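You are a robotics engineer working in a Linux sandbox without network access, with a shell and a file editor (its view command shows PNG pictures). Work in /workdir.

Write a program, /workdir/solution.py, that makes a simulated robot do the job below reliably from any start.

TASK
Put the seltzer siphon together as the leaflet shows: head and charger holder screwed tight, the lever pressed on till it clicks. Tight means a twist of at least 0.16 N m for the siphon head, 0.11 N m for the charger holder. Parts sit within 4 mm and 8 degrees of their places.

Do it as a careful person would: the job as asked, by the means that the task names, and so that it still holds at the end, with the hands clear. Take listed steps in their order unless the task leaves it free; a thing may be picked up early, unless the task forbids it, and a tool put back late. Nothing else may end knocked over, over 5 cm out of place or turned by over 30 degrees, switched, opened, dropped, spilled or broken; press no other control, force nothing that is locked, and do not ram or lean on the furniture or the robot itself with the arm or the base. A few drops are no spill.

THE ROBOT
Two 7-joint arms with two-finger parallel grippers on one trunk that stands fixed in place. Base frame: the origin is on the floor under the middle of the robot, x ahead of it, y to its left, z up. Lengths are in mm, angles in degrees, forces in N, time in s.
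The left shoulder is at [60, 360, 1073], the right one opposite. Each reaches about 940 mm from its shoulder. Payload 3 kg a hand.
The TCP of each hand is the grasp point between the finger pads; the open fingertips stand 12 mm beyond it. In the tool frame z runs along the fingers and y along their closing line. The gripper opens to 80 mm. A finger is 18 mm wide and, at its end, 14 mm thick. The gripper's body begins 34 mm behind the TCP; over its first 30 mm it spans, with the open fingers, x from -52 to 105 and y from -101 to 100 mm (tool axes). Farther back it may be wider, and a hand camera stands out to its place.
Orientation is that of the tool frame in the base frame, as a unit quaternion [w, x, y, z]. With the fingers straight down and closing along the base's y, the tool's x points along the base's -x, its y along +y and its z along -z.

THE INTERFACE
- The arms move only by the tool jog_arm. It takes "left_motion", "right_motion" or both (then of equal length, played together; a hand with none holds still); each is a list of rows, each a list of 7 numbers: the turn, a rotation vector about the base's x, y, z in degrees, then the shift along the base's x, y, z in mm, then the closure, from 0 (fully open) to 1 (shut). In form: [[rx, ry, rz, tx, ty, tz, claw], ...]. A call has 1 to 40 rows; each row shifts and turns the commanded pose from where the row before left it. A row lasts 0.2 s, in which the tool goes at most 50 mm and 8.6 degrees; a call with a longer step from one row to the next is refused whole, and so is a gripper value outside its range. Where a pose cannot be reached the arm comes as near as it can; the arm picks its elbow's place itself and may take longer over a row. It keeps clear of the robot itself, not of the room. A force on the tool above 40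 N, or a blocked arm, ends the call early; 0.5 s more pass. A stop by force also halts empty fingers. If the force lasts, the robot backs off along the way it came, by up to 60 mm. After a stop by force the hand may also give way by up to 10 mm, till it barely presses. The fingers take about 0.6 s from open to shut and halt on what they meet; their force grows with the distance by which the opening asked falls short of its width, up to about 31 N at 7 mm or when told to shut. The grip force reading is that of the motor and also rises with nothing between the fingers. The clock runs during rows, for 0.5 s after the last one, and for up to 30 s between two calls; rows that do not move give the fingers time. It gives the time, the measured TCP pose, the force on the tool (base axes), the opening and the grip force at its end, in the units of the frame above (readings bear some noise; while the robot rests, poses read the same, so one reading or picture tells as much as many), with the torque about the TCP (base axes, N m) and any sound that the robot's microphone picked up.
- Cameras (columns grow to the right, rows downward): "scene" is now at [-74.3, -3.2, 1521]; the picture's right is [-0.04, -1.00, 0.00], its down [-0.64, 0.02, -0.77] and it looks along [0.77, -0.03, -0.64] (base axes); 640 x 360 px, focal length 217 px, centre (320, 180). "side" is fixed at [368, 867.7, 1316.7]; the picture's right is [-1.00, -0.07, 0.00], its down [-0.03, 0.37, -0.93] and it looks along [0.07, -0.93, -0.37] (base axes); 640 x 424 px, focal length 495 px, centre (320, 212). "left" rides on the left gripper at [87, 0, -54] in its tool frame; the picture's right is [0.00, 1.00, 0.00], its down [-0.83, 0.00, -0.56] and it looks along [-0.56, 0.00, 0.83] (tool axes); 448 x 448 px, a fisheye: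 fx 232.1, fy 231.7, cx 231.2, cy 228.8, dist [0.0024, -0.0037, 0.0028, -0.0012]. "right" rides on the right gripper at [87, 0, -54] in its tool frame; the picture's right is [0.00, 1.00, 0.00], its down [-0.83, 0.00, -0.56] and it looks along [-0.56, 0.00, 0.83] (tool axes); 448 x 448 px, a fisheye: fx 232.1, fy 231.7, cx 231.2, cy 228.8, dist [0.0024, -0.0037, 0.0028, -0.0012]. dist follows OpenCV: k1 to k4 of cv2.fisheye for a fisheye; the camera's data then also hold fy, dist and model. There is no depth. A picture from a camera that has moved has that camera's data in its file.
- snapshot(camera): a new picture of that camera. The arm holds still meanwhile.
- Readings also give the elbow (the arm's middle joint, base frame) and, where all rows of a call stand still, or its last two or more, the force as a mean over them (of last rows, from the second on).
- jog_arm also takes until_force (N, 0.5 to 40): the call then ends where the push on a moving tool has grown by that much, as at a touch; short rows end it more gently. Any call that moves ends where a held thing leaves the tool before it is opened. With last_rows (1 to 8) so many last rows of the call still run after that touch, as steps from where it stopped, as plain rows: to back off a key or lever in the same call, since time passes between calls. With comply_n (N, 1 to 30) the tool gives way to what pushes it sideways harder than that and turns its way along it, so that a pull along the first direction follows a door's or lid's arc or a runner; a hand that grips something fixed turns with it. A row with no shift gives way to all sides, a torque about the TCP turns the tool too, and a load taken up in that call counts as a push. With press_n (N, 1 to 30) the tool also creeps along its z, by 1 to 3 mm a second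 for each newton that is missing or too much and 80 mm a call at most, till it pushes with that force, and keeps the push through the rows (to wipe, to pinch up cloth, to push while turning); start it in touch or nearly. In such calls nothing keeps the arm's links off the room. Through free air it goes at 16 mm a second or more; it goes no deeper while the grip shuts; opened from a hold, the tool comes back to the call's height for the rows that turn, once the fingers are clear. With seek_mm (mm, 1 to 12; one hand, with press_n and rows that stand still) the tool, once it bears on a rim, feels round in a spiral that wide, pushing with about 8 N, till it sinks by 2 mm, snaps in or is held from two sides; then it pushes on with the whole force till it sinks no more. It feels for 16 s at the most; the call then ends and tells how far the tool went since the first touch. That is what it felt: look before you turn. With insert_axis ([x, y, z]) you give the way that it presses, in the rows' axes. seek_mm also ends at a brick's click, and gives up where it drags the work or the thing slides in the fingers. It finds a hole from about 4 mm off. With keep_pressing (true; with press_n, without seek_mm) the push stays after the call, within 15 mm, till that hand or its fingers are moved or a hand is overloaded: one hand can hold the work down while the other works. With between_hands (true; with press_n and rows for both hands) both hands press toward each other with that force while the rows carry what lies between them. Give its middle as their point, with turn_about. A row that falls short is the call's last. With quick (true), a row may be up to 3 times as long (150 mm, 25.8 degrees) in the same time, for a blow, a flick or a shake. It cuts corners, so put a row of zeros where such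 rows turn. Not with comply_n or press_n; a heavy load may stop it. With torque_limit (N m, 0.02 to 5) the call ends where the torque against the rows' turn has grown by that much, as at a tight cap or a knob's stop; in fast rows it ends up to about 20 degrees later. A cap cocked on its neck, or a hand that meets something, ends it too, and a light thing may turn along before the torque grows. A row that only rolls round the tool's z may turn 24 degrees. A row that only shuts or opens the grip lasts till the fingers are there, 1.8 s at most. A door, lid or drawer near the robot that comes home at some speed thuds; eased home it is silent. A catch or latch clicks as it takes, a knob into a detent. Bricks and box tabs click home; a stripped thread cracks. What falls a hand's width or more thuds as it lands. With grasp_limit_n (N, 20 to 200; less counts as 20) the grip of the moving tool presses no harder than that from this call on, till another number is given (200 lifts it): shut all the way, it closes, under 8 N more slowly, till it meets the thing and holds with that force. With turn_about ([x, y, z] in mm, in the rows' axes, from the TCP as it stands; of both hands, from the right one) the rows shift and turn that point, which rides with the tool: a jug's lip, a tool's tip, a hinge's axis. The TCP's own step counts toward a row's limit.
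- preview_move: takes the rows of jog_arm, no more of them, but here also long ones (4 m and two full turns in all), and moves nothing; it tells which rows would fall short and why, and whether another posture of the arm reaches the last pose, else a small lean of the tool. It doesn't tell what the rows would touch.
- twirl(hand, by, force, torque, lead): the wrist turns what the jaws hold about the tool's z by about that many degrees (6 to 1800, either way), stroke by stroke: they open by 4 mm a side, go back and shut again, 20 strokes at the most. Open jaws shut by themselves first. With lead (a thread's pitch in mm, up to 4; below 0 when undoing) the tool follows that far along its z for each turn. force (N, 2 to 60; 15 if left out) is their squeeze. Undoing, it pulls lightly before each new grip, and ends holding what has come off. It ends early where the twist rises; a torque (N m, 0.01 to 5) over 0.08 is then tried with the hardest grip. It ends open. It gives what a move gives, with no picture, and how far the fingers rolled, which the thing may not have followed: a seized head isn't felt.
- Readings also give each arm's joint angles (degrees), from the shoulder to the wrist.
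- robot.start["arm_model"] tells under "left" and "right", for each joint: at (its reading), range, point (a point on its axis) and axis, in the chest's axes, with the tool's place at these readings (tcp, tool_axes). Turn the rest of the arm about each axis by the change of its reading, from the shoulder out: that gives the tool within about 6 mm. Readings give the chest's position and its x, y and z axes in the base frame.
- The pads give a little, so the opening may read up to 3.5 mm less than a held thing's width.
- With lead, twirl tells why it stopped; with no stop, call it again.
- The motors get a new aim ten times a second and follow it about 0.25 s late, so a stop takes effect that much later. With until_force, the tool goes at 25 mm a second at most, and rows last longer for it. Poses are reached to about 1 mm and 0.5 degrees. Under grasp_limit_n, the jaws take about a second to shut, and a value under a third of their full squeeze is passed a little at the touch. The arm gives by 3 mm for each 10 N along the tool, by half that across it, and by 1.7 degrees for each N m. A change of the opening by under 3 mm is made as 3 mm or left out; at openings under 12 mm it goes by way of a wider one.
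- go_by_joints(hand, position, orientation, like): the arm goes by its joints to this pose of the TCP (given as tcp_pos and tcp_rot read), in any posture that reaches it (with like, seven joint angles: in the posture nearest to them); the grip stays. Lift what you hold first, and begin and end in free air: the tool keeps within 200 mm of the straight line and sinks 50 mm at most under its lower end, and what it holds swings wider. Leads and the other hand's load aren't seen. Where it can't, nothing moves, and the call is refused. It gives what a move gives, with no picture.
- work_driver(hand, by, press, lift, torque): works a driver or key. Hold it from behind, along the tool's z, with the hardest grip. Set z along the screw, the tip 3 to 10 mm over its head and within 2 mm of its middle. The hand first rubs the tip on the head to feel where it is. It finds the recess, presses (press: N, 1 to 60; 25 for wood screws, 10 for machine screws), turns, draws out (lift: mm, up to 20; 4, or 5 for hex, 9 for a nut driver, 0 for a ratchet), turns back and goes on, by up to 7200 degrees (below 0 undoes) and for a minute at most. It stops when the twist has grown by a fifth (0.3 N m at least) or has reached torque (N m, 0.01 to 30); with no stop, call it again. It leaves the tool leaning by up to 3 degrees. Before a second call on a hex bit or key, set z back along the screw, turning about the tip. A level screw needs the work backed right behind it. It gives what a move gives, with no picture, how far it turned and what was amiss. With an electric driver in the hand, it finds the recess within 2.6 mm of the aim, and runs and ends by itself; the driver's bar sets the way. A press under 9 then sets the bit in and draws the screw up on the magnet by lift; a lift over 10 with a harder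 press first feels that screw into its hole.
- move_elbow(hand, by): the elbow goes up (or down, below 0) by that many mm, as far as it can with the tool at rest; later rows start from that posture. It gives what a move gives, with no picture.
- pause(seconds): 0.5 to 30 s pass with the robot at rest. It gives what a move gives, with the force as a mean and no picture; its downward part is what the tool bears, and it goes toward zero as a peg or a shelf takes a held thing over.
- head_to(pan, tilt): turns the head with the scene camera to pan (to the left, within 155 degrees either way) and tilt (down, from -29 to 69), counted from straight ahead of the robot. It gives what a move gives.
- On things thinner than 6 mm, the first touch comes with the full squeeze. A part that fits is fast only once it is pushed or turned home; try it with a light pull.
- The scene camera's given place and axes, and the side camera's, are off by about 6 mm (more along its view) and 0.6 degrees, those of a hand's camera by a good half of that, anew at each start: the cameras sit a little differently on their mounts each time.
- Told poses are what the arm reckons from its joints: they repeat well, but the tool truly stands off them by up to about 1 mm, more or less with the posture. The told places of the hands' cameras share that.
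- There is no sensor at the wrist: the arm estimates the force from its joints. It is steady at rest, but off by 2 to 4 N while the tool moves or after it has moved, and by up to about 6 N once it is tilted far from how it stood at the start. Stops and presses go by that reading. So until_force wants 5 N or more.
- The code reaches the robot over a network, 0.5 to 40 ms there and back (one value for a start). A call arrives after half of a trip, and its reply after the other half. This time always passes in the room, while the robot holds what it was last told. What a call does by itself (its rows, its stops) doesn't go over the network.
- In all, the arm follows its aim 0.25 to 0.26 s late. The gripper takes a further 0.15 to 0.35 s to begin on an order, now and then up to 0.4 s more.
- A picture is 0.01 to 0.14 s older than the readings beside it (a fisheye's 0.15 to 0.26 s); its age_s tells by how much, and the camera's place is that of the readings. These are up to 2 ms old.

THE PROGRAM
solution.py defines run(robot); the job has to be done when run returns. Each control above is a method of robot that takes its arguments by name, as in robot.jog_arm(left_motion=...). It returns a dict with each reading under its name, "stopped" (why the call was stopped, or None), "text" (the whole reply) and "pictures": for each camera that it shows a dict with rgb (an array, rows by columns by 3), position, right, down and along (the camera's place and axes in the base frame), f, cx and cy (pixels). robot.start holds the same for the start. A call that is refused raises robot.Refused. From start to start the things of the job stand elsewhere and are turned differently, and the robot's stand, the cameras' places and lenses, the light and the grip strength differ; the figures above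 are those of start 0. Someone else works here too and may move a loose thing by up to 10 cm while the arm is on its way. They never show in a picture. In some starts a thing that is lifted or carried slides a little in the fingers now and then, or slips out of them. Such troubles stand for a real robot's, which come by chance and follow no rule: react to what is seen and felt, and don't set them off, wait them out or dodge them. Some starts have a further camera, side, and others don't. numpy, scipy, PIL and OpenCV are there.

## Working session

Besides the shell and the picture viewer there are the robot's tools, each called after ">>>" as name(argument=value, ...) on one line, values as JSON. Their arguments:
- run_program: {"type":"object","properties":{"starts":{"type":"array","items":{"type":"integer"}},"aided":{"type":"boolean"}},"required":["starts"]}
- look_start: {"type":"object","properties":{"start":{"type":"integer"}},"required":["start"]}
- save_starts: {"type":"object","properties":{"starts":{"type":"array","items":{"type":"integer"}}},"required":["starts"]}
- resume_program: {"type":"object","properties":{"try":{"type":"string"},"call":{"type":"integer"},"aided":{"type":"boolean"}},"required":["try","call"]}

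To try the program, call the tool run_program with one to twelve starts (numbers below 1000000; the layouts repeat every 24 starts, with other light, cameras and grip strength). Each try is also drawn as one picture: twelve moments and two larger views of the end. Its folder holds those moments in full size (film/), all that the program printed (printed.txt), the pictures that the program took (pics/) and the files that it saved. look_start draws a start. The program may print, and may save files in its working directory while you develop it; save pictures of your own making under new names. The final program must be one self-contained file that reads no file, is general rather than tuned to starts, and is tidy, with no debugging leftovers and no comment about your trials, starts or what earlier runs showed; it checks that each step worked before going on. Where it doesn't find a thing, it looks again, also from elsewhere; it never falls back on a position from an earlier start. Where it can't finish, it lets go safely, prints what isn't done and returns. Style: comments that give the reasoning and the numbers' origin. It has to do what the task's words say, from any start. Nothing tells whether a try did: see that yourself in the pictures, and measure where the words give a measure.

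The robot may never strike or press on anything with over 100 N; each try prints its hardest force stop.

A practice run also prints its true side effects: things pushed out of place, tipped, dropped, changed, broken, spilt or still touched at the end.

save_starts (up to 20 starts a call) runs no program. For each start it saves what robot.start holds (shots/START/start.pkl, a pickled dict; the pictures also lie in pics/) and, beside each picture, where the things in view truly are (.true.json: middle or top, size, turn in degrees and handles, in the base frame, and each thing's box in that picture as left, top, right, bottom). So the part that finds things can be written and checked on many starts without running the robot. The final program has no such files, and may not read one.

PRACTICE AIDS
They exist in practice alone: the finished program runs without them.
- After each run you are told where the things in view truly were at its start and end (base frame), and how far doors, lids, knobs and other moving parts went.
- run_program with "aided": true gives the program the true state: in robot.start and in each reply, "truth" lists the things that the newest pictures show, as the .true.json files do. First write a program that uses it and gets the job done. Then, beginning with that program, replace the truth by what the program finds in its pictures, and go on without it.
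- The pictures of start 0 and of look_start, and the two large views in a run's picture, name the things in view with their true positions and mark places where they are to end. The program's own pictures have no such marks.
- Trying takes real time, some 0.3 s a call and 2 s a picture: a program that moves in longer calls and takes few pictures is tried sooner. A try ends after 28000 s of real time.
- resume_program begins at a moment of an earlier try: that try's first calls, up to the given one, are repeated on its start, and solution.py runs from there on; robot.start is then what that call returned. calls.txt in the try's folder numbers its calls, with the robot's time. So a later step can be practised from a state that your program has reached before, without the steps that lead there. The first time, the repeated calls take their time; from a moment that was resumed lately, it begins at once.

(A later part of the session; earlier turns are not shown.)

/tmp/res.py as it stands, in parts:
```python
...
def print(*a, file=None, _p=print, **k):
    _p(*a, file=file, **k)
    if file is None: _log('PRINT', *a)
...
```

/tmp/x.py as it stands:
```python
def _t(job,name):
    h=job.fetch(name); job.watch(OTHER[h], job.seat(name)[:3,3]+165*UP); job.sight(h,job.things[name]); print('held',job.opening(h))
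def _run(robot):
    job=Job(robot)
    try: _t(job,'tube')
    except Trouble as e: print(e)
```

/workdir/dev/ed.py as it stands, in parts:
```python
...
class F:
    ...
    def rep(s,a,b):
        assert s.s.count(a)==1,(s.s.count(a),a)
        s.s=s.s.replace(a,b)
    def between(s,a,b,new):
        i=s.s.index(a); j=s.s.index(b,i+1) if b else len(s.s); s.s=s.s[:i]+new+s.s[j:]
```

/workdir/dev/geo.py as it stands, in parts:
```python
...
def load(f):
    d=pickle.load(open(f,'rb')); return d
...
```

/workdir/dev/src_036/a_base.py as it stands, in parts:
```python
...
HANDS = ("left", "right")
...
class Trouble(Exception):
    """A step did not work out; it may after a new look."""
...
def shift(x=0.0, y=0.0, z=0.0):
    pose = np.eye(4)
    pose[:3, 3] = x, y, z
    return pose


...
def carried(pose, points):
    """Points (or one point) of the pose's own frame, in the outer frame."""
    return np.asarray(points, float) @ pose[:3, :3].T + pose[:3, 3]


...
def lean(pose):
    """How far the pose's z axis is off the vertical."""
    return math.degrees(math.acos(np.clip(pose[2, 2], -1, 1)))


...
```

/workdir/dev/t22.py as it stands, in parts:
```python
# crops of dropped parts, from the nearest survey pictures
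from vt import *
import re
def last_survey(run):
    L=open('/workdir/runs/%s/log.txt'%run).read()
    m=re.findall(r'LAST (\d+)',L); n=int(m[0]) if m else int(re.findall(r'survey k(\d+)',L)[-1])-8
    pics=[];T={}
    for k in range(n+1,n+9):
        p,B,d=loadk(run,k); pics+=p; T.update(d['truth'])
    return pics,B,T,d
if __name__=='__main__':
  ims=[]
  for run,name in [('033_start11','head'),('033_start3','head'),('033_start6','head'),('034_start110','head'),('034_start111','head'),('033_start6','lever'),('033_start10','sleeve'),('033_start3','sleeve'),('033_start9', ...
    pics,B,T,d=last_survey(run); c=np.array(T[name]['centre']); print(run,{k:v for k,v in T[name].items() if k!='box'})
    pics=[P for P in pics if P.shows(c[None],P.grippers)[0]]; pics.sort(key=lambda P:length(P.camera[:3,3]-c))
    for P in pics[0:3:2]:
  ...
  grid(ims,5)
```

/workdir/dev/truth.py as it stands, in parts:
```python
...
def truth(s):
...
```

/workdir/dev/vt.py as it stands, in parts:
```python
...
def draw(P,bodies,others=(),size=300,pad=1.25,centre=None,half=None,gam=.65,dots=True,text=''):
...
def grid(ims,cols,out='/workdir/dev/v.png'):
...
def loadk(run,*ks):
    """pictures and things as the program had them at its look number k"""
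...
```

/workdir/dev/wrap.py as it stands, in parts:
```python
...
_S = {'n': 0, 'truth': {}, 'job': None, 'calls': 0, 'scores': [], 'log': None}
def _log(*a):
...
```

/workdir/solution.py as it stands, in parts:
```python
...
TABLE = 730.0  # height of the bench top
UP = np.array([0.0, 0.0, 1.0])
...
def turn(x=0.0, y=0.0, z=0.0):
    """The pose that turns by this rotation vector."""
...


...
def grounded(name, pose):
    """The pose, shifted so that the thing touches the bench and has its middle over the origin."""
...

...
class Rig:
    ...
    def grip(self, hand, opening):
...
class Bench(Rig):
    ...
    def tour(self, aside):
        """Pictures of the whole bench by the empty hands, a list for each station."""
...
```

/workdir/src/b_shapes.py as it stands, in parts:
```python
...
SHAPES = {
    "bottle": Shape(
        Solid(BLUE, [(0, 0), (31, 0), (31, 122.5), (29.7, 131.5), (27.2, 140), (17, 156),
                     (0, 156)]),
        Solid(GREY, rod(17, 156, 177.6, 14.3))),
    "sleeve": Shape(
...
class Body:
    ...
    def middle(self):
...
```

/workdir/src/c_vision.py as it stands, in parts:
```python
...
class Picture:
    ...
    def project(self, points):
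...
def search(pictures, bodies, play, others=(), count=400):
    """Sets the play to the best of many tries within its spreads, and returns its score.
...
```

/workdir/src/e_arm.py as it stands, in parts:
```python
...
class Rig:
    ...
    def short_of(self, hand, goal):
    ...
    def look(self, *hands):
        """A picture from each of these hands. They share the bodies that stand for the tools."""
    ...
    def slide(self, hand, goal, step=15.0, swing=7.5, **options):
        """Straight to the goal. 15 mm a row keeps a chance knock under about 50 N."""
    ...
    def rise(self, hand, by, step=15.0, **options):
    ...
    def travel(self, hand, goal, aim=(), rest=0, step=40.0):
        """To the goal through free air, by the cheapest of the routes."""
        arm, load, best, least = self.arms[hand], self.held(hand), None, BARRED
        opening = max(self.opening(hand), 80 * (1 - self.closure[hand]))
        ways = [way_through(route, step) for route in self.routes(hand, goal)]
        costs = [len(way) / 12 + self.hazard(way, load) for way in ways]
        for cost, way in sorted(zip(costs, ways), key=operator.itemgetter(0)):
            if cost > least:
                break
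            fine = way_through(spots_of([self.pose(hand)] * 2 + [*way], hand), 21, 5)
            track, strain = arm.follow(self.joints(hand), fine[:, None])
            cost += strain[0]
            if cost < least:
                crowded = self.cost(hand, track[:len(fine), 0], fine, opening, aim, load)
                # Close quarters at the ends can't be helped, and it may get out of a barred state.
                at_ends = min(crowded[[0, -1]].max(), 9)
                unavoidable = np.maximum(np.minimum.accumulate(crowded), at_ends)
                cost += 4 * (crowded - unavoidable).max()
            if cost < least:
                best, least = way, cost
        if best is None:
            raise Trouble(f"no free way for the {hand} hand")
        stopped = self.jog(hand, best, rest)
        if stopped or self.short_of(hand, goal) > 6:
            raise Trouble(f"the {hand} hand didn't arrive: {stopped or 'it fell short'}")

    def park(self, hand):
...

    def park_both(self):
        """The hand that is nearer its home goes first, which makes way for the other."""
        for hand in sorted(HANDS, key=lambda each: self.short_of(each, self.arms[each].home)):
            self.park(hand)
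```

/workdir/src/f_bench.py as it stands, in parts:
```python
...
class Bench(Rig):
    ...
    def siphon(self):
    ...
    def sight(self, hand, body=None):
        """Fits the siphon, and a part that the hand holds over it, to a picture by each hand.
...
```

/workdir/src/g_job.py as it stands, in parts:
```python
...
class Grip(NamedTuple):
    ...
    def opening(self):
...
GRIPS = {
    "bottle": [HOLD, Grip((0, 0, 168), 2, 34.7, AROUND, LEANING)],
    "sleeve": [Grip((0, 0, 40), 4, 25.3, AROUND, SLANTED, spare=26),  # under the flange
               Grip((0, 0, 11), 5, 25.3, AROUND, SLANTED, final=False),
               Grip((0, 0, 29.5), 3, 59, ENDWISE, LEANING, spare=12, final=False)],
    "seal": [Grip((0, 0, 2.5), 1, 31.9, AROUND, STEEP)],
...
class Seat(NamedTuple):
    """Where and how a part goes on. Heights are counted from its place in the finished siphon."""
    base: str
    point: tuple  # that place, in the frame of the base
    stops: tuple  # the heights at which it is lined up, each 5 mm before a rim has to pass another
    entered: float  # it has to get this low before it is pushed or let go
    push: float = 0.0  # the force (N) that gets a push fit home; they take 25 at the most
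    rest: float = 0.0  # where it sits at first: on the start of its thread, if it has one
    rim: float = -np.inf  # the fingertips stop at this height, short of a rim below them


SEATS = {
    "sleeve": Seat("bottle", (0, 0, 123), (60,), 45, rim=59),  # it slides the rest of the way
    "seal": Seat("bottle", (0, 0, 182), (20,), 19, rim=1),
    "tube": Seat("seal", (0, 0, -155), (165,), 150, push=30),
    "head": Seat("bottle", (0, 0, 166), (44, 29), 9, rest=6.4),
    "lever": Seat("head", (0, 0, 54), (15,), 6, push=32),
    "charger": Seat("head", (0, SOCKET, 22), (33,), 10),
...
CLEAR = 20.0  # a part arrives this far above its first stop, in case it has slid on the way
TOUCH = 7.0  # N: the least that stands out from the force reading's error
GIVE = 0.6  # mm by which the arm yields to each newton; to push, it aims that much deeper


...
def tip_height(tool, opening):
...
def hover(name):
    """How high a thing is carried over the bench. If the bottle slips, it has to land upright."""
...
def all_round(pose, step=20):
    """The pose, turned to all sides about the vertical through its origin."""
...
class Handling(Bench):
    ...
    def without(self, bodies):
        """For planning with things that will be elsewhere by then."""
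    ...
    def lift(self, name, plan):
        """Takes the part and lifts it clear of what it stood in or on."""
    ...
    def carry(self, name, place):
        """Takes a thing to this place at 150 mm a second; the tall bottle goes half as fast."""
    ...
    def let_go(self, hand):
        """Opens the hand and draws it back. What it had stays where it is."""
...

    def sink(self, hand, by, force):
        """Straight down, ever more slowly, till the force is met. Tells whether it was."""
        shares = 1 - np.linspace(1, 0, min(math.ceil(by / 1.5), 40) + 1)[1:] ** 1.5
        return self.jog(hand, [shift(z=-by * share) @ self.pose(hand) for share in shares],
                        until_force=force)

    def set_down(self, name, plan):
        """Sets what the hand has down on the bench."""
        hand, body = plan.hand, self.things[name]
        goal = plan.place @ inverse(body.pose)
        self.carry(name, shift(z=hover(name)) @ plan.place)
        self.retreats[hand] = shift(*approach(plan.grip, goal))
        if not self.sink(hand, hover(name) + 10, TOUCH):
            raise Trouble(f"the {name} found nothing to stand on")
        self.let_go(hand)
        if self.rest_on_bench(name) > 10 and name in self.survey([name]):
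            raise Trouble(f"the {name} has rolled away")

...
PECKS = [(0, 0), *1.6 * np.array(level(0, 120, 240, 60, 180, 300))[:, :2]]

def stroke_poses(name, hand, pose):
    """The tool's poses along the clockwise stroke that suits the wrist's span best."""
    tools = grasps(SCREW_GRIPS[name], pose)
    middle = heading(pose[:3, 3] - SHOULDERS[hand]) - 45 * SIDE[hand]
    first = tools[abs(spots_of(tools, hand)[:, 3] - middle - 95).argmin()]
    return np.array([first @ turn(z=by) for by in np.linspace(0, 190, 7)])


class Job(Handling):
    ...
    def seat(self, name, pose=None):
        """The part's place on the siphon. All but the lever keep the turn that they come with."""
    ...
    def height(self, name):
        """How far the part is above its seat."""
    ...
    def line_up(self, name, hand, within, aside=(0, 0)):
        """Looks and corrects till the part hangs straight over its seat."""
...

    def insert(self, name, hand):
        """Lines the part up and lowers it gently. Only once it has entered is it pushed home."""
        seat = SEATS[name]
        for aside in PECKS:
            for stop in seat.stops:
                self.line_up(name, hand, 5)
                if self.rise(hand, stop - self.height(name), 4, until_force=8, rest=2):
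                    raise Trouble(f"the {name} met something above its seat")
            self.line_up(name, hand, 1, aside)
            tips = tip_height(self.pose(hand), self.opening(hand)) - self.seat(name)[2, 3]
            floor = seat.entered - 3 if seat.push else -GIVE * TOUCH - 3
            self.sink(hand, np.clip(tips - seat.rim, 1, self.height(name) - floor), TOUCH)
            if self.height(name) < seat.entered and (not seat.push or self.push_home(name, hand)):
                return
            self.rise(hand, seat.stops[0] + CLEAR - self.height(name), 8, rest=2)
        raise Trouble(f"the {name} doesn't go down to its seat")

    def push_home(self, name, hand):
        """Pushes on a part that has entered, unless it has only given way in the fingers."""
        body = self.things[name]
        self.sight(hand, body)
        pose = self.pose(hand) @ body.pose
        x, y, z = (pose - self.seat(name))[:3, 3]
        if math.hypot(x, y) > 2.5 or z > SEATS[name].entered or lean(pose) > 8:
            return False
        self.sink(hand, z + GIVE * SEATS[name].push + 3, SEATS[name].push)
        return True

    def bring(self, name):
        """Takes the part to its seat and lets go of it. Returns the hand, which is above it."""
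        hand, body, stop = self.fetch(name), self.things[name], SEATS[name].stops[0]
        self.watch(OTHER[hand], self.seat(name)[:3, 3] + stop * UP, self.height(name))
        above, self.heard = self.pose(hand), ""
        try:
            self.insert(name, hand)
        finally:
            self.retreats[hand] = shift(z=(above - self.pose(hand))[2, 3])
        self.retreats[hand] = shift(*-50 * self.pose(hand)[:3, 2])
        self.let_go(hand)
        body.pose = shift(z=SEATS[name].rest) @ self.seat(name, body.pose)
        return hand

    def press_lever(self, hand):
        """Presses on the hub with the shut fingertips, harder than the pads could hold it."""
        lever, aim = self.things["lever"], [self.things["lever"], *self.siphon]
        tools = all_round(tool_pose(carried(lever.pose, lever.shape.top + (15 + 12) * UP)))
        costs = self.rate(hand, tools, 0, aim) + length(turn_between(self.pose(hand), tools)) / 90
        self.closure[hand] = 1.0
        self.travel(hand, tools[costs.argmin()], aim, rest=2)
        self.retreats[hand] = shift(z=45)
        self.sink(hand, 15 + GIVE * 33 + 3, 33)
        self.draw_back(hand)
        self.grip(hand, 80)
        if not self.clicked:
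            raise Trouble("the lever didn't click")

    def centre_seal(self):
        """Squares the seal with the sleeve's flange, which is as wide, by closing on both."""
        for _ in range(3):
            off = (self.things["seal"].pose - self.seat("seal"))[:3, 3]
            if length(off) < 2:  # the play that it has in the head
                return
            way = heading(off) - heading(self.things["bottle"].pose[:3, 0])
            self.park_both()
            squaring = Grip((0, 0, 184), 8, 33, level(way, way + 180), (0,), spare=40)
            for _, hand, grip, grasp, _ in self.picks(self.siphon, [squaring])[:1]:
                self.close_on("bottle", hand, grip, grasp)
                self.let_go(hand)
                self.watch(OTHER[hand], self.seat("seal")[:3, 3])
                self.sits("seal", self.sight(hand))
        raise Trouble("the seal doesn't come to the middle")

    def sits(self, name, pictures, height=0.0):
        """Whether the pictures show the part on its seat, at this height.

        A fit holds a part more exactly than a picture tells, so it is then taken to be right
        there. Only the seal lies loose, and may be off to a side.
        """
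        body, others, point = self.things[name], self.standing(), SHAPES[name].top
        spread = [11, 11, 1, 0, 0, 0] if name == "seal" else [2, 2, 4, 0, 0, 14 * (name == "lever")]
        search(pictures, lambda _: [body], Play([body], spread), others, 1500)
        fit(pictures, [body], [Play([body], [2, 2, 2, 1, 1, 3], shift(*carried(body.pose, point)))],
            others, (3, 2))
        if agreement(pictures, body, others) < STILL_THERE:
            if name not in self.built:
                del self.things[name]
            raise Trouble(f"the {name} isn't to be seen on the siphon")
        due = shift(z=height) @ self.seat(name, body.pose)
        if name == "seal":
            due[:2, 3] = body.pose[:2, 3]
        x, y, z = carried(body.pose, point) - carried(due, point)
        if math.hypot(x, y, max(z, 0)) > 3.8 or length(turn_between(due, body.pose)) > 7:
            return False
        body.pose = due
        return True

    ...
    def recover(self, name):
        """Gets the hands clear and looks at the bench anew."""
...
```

```bash
cd /workdir/dev; cat > /tmp/a.py <<'E'
import sys; sys.path.insert(0,'/workdir/dev')
from vt import *
ims=[]
for k in (23,24,26,27,30):
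    pics,B,d=loadk('040_start140',k); P=pics[0]
    c=P.project(np.array([620,75,850.]))
    ims.append(draw(P,[B['bottle']],size=380,centre=c,half=75,dots=False))
grid(ims,3)
E
python3 /tmp/a.py; grep -E "^9[34] " ../runs/040_start140/reads.txt | cut -c1-120
```

```text
93 jog_arm time 163.5 left_tcp_pos [812.6, 153.2, 962.3] left_tcp_rot [-0.002, -0.271, 0.962, 0.003] left_contact_force 
94 jog_arm time 166.9 left_tcp_pos [610.6, 76.4, 1118.1] left_tcp_rot [0.003, -0.17, 0.985, 0.001] left_contact_force [-
```

View /workdir/dev/v.png

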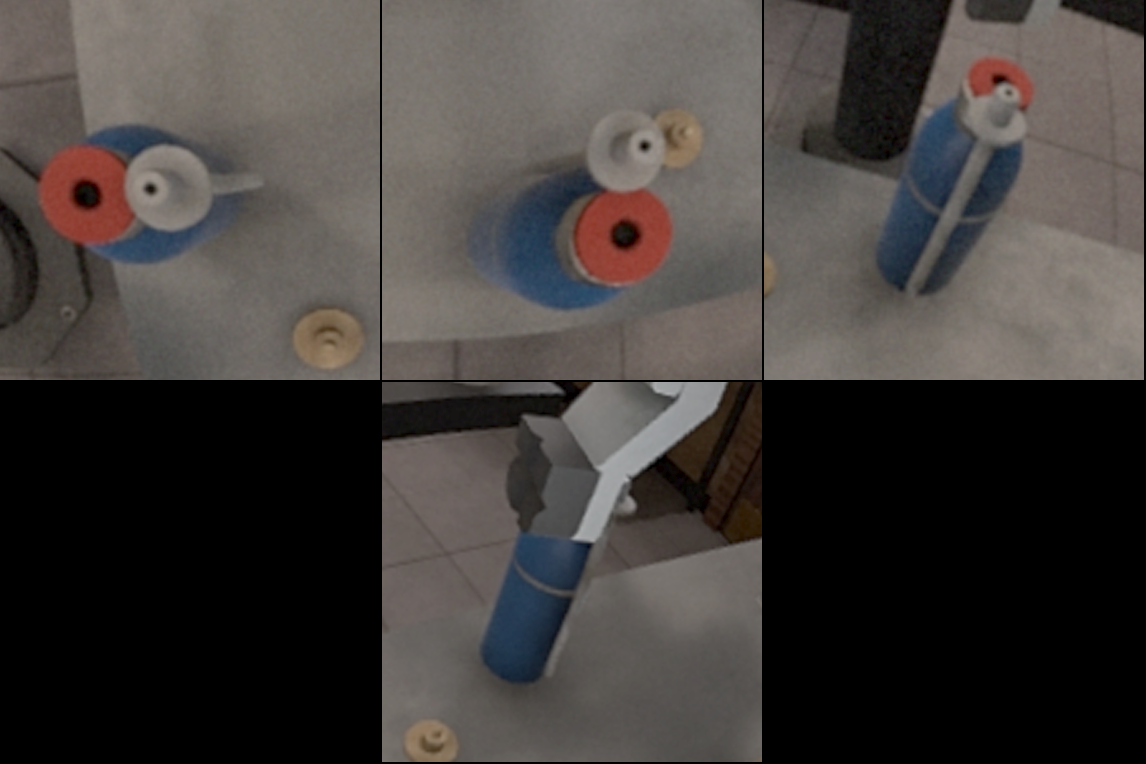

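```bash
cd /workdir/dev; cat > drops.py <<'E'
# every slip-out in the logs, and how the part then lay
import sys,re,glob,pickle
for d in sorted(glob.glob('/workdir/runs/*_start*')):
    run=int(d.split('/')[-1][:3])
    if run<int(sys.argv[1]): continue
    try: L=open(d+'/log.txt').read().split('\n')
    except: continue
    part=None; pend=None
    for l in L:
        m=re.search(r' take (\w+) (\w+)',l)
        if m: part=m[1]; hand=m[2]
        if 'left the tool' in l and '!' in l: pend=(part,l.split()[0][1:])
        m=re.search(r'survey k(\d+) missing (\[.*?\])',l)
        if m and pend:
            t=None
            for k in range(int(m[1]),max(int(m[1])-8,0),-1):
                try: t=t or pickle.load(open(d+'/k%03d.pkl'%k,'rb'))['truth'].get(pend[0])
                except: pass
            e=re.search(pend[0]+r' err(\[[^\]]*\])',l); z=''
            try: z=re.search(r'^%s .*%s_tcp_pos (\[[^\]]*\])'%(pend[1],hand),open(d+'/reads.txt').read(),re.M)[1]; z=[round(x) for x in eval(z)]
            except: pass
            print(d.split('/')[-1].replace('_start','s'),'k'+m[1],pend[0],'at',z,'->',t and ([round(x) for x in t['centre']],t['tilt']),'err',e and round(sum(float(x)**2 for x in e[1][1:-1].split())**.5))
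            pend=None
E
python3 drops.py 20
```

```text
030s14 k33 bottle at [576, 51, 916] -> ([1, -473, 31], 90) err 1105
030s15 k30 tube at [614, 102, 1080] -> ([246, 46, 9], 87) err 1186
034s105 k105 lever at [687, -18, 884] -> ([745, 96, 738], 0) err 2
034s110 k35 head at [776, -142, 821] -> ([802, -138, 762], 0) err 1
034s110 k41 head at [782, -150, 860] -> ([689, -286, 748], 151) err 395
034s111 k31 head at [683, -303, 995] -> ([744, 67, 753], 45) err 644
034s114 k41 seal at [648, 62, 951] -> ([67, -529, 17], 90) err None
034s117 k116 lever at [612, 94, 864] -> ([651, 173, 738], 0) err 2
035s109 k58 holder at [765, -226, 881] -> ([820, -285, 746], 90) err 1
035s111 k35 head at [716, -179, 780] -> ([705, -212, 762], 0) err 1
035s111 k58 lever at [714, -101, 848] -> ([671, -106, 738], 0) err 1
035s114 k44 head at [727, -178, 825] -> ([687, -281, 753], 45) err 2
035s114 k54 head at [705, -136, 832] -> ([627, -227, 748], 151) err 1
035s14 k35 head at [714, -143, 970] -> ([745, -423, 759], 99) err 3
035s15 k53 charger at [754, -144, 801] -> ([765, -100, 739], 90) err 2
036s105 k25 seal at [621, 135, 956] -> ([661, 125, 732], 0) err 1
036s123 k54 lever at [719, 32, 827] -> ([770, 2, 738], 90) err 2
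036s124 k59 charger at [736, 18, 872] -> ([742, 4, 762], 0) err 1
036s126 k47 lever at [652, 22, 804] -> ([636, 7, 738], 0) err 1
037s123 k18 lever at [739, -50, 762] -> ([781, -34, 738], 0) err 2
038s105 k37 charger at [735, -68, 889] -> ([735, -68, 762], 0) err 1
038s105 k47 charger at [735, -67, 868] -> ([735, -69, 762], 0) err 1
039s127 k25 seal at [731, -49, 878] -> None err None
039s136 k36 head at [714, -74, 989] -> ([700, -71, 762], 0) err 1
039s137 k30 tube at [682, -59, 989] -> ([628, 9, 739], 87) err 1
040s139 k17 bottle at [717, -44, 936] -> ([745, -60, 819], 0) err 0
040s139 k34 seal at [657, 83, 950] -> ([778, 39, 745], 123) err 13
040s139 k54 seal at [714, 33, 806] -> ([702, 26, 737], 16) err 5
040s140 k30 tube at [611, 76, 1118] -> ([633, 75, 847], 5) err 679
```

```bash
cd /workdir/dev; ls *.py | tr '\n' ' '; echo; cat t25.py; echo ----; cat t28.py; echo ----; cat par.sh; nproc; cat ed.py; ls ../runs | sed 's/_start.*//' | uniq -c | tr '\n' ' '
```

```text
build.py drop1.py drops.py e1.py e10.py e11.py e12.py e13.py e14.py e15.py e16.py e17.py e18.py e2.py e3.py e4.py e5.py e6.py e7.py e8.py e9.py ed.py geo.py k.py k2.py k3.py kin.py lib0.py mont.py plot_layouts.py replay.py resume.py state.py sum.py t1.py t10.py t11.py t12.py t12b.py t13.py t14.py t15.py t16.py t17.py t18.py t2.py t20.py t21.py t22.py t23.py t24.py t25.py t26.py t27.py t28.py t29.py t3.py t30.py t31.py t32.py t33.py t34.py t35.py t36.py t37.py t4.py t5.py t6.py t7.py t8.py t9.py t_null.py truth.py vt.py wrap.py 
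# finder on the practice drops: all other parts found first (in the order of the survey)
from t22 import *
C={'head': (19, 14, 32.3), 'lever': (-21.5, 0, 8.5)}
runs=[d.split('/')[-1] for d in sorted(glob.glob('/workdir/runs/033_*'))]+['034_start110','034_start111']
for run in runs[int(sys.argv[1])::2]:
    pics,B,T,d=last_survey(run); S=loadk(run,9)[2]['strangers'].astype(float); S=S[S[:,2]<760]
    K={k:B[k] for k in ('bottle','rack','peg')}; out=[]
    for name in ('seal','head','holder','charger','lever','sleeve','tube'):
        t=time.time(); b=find(name,SET_UP.get(name,[])+RESTS[name],pics,[v for k,v in K.items() if (name,k)!=('seal','peg')],S); tr=T.get(name)
        true='%s/%s'%(int(tr['centre'][2]),tr['tilt']) if tr else 'none'
        if b is None: out.append('%s MISS(%s)'%(name[:3],true)); continue
        sc=settled(name,b.pose,pics,list(K.values()))[1]; K[name]=b
        e=length(carried(b.pose,C.get(name,(0,0,b.shape.middle[2])))-tr['centre']) if tr else 999
        ok=e<4 and (abs(lean(b.pose)-tr['tilt'])<8 or name=='seal')
        out.append('%s %s%.2f(%s)'%(name[:3],'' if ok else 'BAD e%.0f l%.0f '%(e,lean(b.pose)),sc,true)+(' %ds'%(time.time()-t) if time.time()-t>6 else ''))
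    pickle.dump({k:b.pose for k,b in K.items()},open('/tmp/found_%s.pkl'%run,'wb'))
    print(run[9:],*out,flush=True)
----
from t22 import *
runs=[d.split('/')[-1] for d in sorted(glob.glob('/workdir/runs/033_*'))]+['034_start110','034_start111']
C={'head': (19, 14, 32.3), 'lever': (-21.5, 0, 8.5)}
name=sys.argv[2]; out=[]
for run in runs[int(sys.argv[1])::2]:
    pics,B,T,d=last_survey(run); S=loadk(run,9)[2]['strangers'].astype(float); S=S[S[:,2]<760]
    K=pickle.load(open('/tmp/found_%s.pkl'%run,'rb')); others=[Body(SHAPES[k],p) for k,p in K.items() if k!=name]
    b=find(name,SET_UP.get(name,[])+RESTS[name],pics,others,S); tr=T.get(name)
    out.append('%s %s'%(run[9:],'MISS' if b is None else '%.2f e%.0f l%.0f'%(settled(name,b.pose,pics,others)[1],length(carried(b.pose,C.get(name,(0,0,b.shape.middle[2])))-tr['centre']) if tr else -1,lean(b.pose))))
print(*out,sep='; ')
----
#!/bin/bash
cd /workdir/dev; export OMP_NUM_THREADS=1 OPENBLAS_NUM_THREADS=1
python3 $1 0 ${@:2} > /tmp/a.txt 2>&1 & python3 $1 1 ${@:2} > /tmp/b.txt 2>&1; wait; cat /tmp/a.txt /tmp/b.txt
2
# tiny editing helpers: with F('src/x.py') as f: f.rep(a,b); f.between(a,b,new)
class F:
    def __init__(s,p): s.p='/workdir/'+p; s.s=open(s.p).read()
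    def __enter__(s): return s
    def __exit__(s,t,*a):
        if t is None: open(s.p,'w').write(s.s)
    def rep(s,a,b):
        assert s.s.count(a)==1,(s.s.count(a),a)
        s.s=s.s.replace(a,b)
    def between(s,a,b,new):
        i=s.s.index(a); j=s.s.index(b,i+1) if b else len(s.s); s.s=s.s[:i]+new+s.s[j:]
      1 002       1 004       1 005       1 006       1 007       1 008       1 009       1 010       1 011       1 012       1 013       1 014       1 015       1 016       1 017       1 018       1 019       1 020       1 021       8 022      12 023       1 024       1 025       2 026       1 027       1 028       8 029      12 030       1 031       1 032      12 033      12 034       8 035      10 036       1 037       1 038      12 039       8 040 
```

```bash
cd /workdir; cp -r src dev/src_040; cat dev/drop1.py dev/t22.py; cat src/a_base.py; cat > /tmp/e.py <<'E'
import sys; sys.path.insert(0,'/workdir/dev')
from ed import F
with F('src/e_arm.py') as f:
    f.rep('''            raise Trouble(f"no free way for the {hand} hand")''','''            raise NoWay(f"no free way for the {hand} hand")''')
    f.between('    def park_both(self):',None,'''    def park_both(self):
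        """The hand that is nearer its home goes first, unless the other arm is in its way."""
        first, second = sorted(HANDS, key=lambda hand: self.short_of(hand, self.arms[hand].home))
        with contextlib.suppress(NoWay):
            self.park(first)
        self.park(second)
        self.park(first)
''')
E
python3 /tmp/e.py
```

```text
def _run(robot):
    job=Job(robot); _S['job']=job; job.recover('bottle'); rng=np.random.default_rng(int(abs(robot.start['left_tcp_pos'][0]*10)))
    for name in SEATS:
        try:
            job.park_both(); body=job.things[name]
            seats=all_round(job.things['bottle'].pose@shift(z=182 if name in('sleeve','seal','tube') else 225))
            plan=job.plan(name,body.pose,GRIPS[name][:1],seats,20,job.siphon)
            if plan.cost==np.inf: continue
            job.lift(name,plan); h=plan.hand; got=[]; jog=job.jog; job.jog=lambda hand,way,*a,**k: got.append(way) or 'x'
            try: job.travel(h,shift(z=20)@plan.place@plan.grasp)
            except Trouble: pass
            del job.jog
            step=rng.choice([40,15]); way=way_through(spots_of([job.pose(h),*got[0]],h),step+1); f=rng.choice([.1,.45,.8]); n=max(int(len(way)*f),1)
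            poses=np.array([job.pose(h),*way[:n+2]]); rows=np.c_[turn_between(poses[:-1],poses[1:]),np.diff(poses[:,:3,3],axis=0),np.ones(len(poses)-1)]
            job.closure[h]=rows[n-1:,6]=max(1-(job.opening(h)+30)/80,0)
            at=poses[n]@body.pose
            for i in range(0,len(rows),40): job.now=robot.jog_arm(**{h+'_motion':rows[i:i+40].tolist()})
            del job.things[name]; job.now=robot.pause(seconds=6); job.rise(h,40); job.park(h)
            _log('DROP',name,'v',step*5,'at',carried(at,body.shape.middle)[:2].round().tolist(),'h %.0f'%(carried(at,body.shape.points)[:,2].min()-TABLE),'edge',job.edge)
        except Exception as e:
            _log('ERR',name,repr(e)[:100])
            for h in HANDS: job.let_go(h)
    job.things={k:job.things[k] for k in('bottle','rack','peg')}; _log('LAST',_S['n']); job.tour((0,0))
# crops of dropped parts, from the nearest survey pictures
from vt import *
import re
def last_survey(run):
    L=open('/workdir/runs/%s/log.txt'%run).read()
    m=re.findall(r'LAST (\d+)',L); n=int(m[0]) if m else int(re.findall(r'survey k(\d+)',L)[-1])-8
    pics=[];T={}
    for k in range(n+1,n+9):
        p,B,d=loadk(run,k); pics+=p; T.update(d['truth'])
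    return pics,B,T,d
if __name__=='__main__':
  ims=[]
  for run,name in [('033_start11','head'),('033_start3','head'),('033_start6','head'),('034_start110','head'),('034_start111','head'),('033_start6','lever'),('033_start10','sleeve'),('033_start3','sleeve'),('033_start9','tube'),('033_start2','tube')]:
    pics,B,T,d=last_survey(run); c=np.array(T[name]['centre']); print(run,{k:v for k,v in T[name].items() if k!='box'})
    pics=[P for P in pics if P.shows(c[None],P.grippers)[0]]; pics.sort(key=lambda P:length(P.camera[:3,3]-c))
    for P in pics[0:3:2]:
        ims.append(draw(P,[B['bottle']],size=240,centre=P.project(c),half=70 if name=='tube' else 40,dots=False,text=run[2:].replace('_start','s')+name))
  grid(ims,5)
"""Puts the seltzer siphon together: sleeve, seal, riser tube, head, lever, charger, holder.

Every part has a small solid model. The hand cameras find the parts by colour, and the
outlines of the models are then fitted to the edges in the pictures. Grasps and ways are
chosen by playing them through on a model of the arms. One hand brings a part while the
other watches from the side; for screwing, the other hand holds the bottle.
Lengths are in mm and angles in degrees; a pose is a 4 x 4 matrix.
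"""
import contextlib
import itertools
import math
import operator
from typing import NamedTuple

import cv2
import numpy as np
from scipy import ndimage
from scipy.spatial import KDTree
from scipy.spatial.distance import cdist
from scipy.spatial.transform import Rotation

HANDS = ("left", "right")
OTHER = {"left": "right", "right": "left"}
SIDE = {"left": 1, "right": -1}
SHOULDERS = {hand: np.array([60.0, 360.0 * SIDE[hand], 1073.0]) for hand in HANDS}
TABLE = 730.0  # height of the bench top
UP = np.array([0.0, 0.0, 1.0])


class Trouble(Exception):
    """A step did not work out; it may after a new look."""


# ---------------------------------------------------------------------------- poses

def shift(x=0.0, y=0.0, z=0.0):
    pose = np.eye(4)
    pose[:3, 3] = x, y, z
    return pose


def turn(x=0.0, y=0.0, z=0.0):
    """The pose that turns by this rotation vector."""
    pose = np.eye(4)
    pose[:3, :3] = cv2.Rodrigues(np.radians([x, y, z]))[0]
    return pose


def inverse(pose):
    return np.linalg.inv(pose)


def carried(pose, points):
    """Points (or one point) of the pose's own frame, in the outer frame."""
    return np.asarray(points, float) @ pose[:3, :3].T + pose[:3, 3]


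def wrapped(angle):
    return (angle + 180) % 360 - 180


def heading(vector):
    return math.degrees(math.atan2(vector[1], vector[0]))


def lean(pose):
    """How far the pose's z axis is off the vertical."""
    return math.degrees(math.acos(np.clip(pose[2, 2], -1, 1)))


def length(vectors):
    return np.linalg.norm(vectors, axis=-1)


def unit(vectors):
    return vectors / (length(vectors)[..., None] + 1e-12)


def turn_between(first, second):
    """The rotation vector, in base axes, that leads from one pose to another."""
    change = second[..., :3, :3] @ np.swapaxes(first[..., :3, :3], -1, -2)
    return Rotation.from_matrix(change).as_rotvec(degrees=True)


def tool_pose(point, yaw=0.0, tilt=0.0):
    """Fingers down, then swung by tilt toward the heading yaw. The camera trails behind."""
    return shift(*point) @ turn(z=yaw) @ turn(y=180 - tilt)
```

```bash
cd /workdir; cat > /tmp/e.py <<'E'
import sys; sys.path.insert(0,'/workdir/dev')
from ed import F
with F('src/a_base.py') as f:
    f.rep('''    """A step did not work out; it may after a new look."""
''','''    """A step did not work out; it may after a new look."""


class NoWay(Trouble):
    """A hand can't get to its goal as things stand. Nothing has moved."""
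''')
with F('src/g_job.py') as f:
    f.rep('''    entered: float  # it has to get this low before it is pushed or let go
    push: float = 0.0  # the force (N) that gets a push fit home; they take 25 at the most
''','''    entered: float  # it has to get this low to count as being on
''')
    f.rep('(165,), 150, push=30)','(165,), 4)')
    f.rep('(15,), 6, push=32)','(15,), 6)')
    f.rep('''GIVE = 0.6  # mm by which the arm yields to each newton; to push, it aims that much deeper
''','''PUSH = 31.0  # N: push fits take 25 at the most
''')
    f.rep('''    def sink(self, hand, by, force):''','''    def sink(self, hand, by, force=TOUCH):''')
    f.rep('hover(name) + 10, TOUCH)','hover(name) + 10)')
    f.rep('''def stroke_poses(''','''def overshoot(force):
    """How much deeper a hand has to aim to meet this force: the arm yields 0.6 mm a newton."""
    return 0.6 * force + 3


def stroke_poses(''')
    f.between('    def insert(self','    def bring(self','''    def insert(self, name, hand):
        """Lines the part up and lowers it, a little to a side each time that it lands on a rim."""
        stops = SEATS[name].stops
        lower = {"tube": self.push_tube, "lever": self.push_lever}.get(name, self.lay_on)
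        for aside in PECKS:
            for stop in stops:
                self.line_up(name, hand, 5)
                if self.rise(hand, stop - self.height(name), 4, until_force=8, rest=2):
                    raise Trouble(f"the {name} met something above its seat")
            self.line_up(name, hand, 1, aside)
            if lower(name, hand):
                return
            self.rise(hand, stops[0] + CLEAR - self.height(name), 8, rest=2)
        raise Trouble(f"the {name} doesn't go down to its seat")

    def lay_on(self, name, hand):
        """Lowers the part gently. Like the two pushes, it tells whether the part has entered."""
        room = tip_height(self.pose(hand), self.opening(hand)) - self.seat(name)[2, 3]
        self.sink(hand, np.clip(room - SEATS[name].rim, 1, self.height(name) + overshoot(TOUCH)))
        return self.height(name) < SEATS[name].entered

    def push_tube(self, name, hand):
        """Pushes the tube through the seal in one go, and draws both to the bottle's middle.

        Where the seal lay far to a side, only a second push gets the tube into the sleeve.
        """
        for _ in range(2):
            self.sink(hand, self.height(name) + overshoot(PUSH), PUSH)
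            stub = carried(self.pose(hand) @ self.things[name].pose, SHAPES[name].top)
            self.slide(hand, shift(*self.seat("seal")[:2, 3] - stub[:2]) @ self.pose(hand), 2)
            if self.height(name) < SEATS[name].entered:
                self.things["seal"].pose = self.seat("seal")
                return True
        return False

    def push_lever(self, name, hand):
        """Sets the lever on its pin and looks before it pushes: a miss could upset the siphon."""
        self.sink(hand, self.height(name) - 3)  # to just short of the catch
        self.sight(hand, self.things[name])
        pose = self.pose(hand) @ self.things[name].pose
        x, y, z = (pose - self.seat(name))[:3, 3]
        if math.hypot(x, y) > 2.5 or z > SEATS[name].entered or lean(pose) > 8:
            return False
        self.sink(hand, z + overshoot(PUSH), PUSH)
        return True

''')
    f.rep('15 + GIVE * 33 + 3, 33)','15 + overshoot(PUSH + 2), PUSH + 2)')
    f.between('    def centre_seal(self','    def sits(self','')
    f.rep('''        if name == "seal":
            self.centre_seal()
''','')
E
python3 /tmp/e.py; grep -n "GIVE\|TOUCH" src/*.py
```

```text
src/g_job.py:82:TOUCH = 7.0  # N: the least that stands out from the force reading's error
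src/g_job.py:296:    def sink(self, hand, by, force=TOUCH):
src/g_job.py:538:        self.sink(hand, np.clip(room - SEATS[name].rim, 1, self.height(name) + overshoot(TOUCH)))
```

```bash
cd /workdir; cat > /tmp/e.py <<'E'
import sys; sys.path.insert(0,'/workdir/dev')
from ed import F
with F('src/g_job.py') as f:
    f.rep('min(math.ceil(by / 1.5), 40) + 1)','np.clip(math.ceil(by / 1.5), 1, 40) + 1)')
E
python3 /tmp/e.py; cat > dev/drop2.py <<'E'
# props parts up against other things, to get pictures of leaning parts
def _run(robot):
    job=Job(robot); _S['job']=job; job.recover('bottle'); rng=np.random.default_rng(int(abs(robot.start['pictures']['left']['position'][0]*100)))
    def beside(target,d):
        T=job.things[target].pose
        if target=='rack':
            s=1 if (T[:3,1][0]<0) else -1
            return carried(T,(rng.uniform(-70,70),s*(25+d),0)),-s*T[:3,1]
        u=turn(z=rng.uniform(0,360))[:3,0]
        return job.things[target].middle*(1,1,0)+TABLE*UP-u*d,u
    for name in ['seal',str(rng.choice(['lever','charger','sleeve','holder','head'])),'tube']:
      try:
        job.park_both(); body=job.things[name]
        for _ in range(25):
            if name=='tube':
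                target=rng.choice([k for k in ['rack','rack','head','holder','peg','lever','bottle'] if k in job.things]); p,u=beside(target,rng.uniform(60,130))
                place=shift(*p+6*UP)@turn(*12*np.cross(UP,u))
            else:
                target=rng.choice(['rack','peg']); p,u=beside(target,rng.uniform(2,7) if target=='rack' else rng.uniform(10,24))
                place=shift(*p[:2],46 if target=='rack' else 33)@turn(z=rng.uniform(0,360))@grounded(name,shift(*-body.pose[:3,3])@body.pose)
            with job.without([job.things[target]] if name!='tube' else []):
                plan=job.plan(name,body.pose,GRIPS[name][:1],np.array([place@turn(z=a) for a in range(0,360,30)]) if name=='tube' else all_round(place,30),20)
            if plan.cost<12 and p[0]>job.edge+60: break
        else: continue
        job.lift(name,plan); h=plan.hand
        job.carry(name,shift(z=25)@plan.place); job.sink(h,25); job.grip(h,job.opening(h)+40)
        del job.things[name]; job.rise(h,60); job.now=robot.pause(seconds=4); job.park(h)
        _log('DROP',name,target)
      except Exception as e:
        _log('ERR',name,repr(e)[:100])
        for h in HANDS: job.let_go(h)
    _log('LAST',_S['n']); job.tour((0,0))
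E
cat dev/wrap.py dev/drop2.py > /tmp/w.py; python3 dev/build.py /tmp/w.py; python3 -m pyflakes solution.py 2>/dev/null | head
```

```text
(no output)
```

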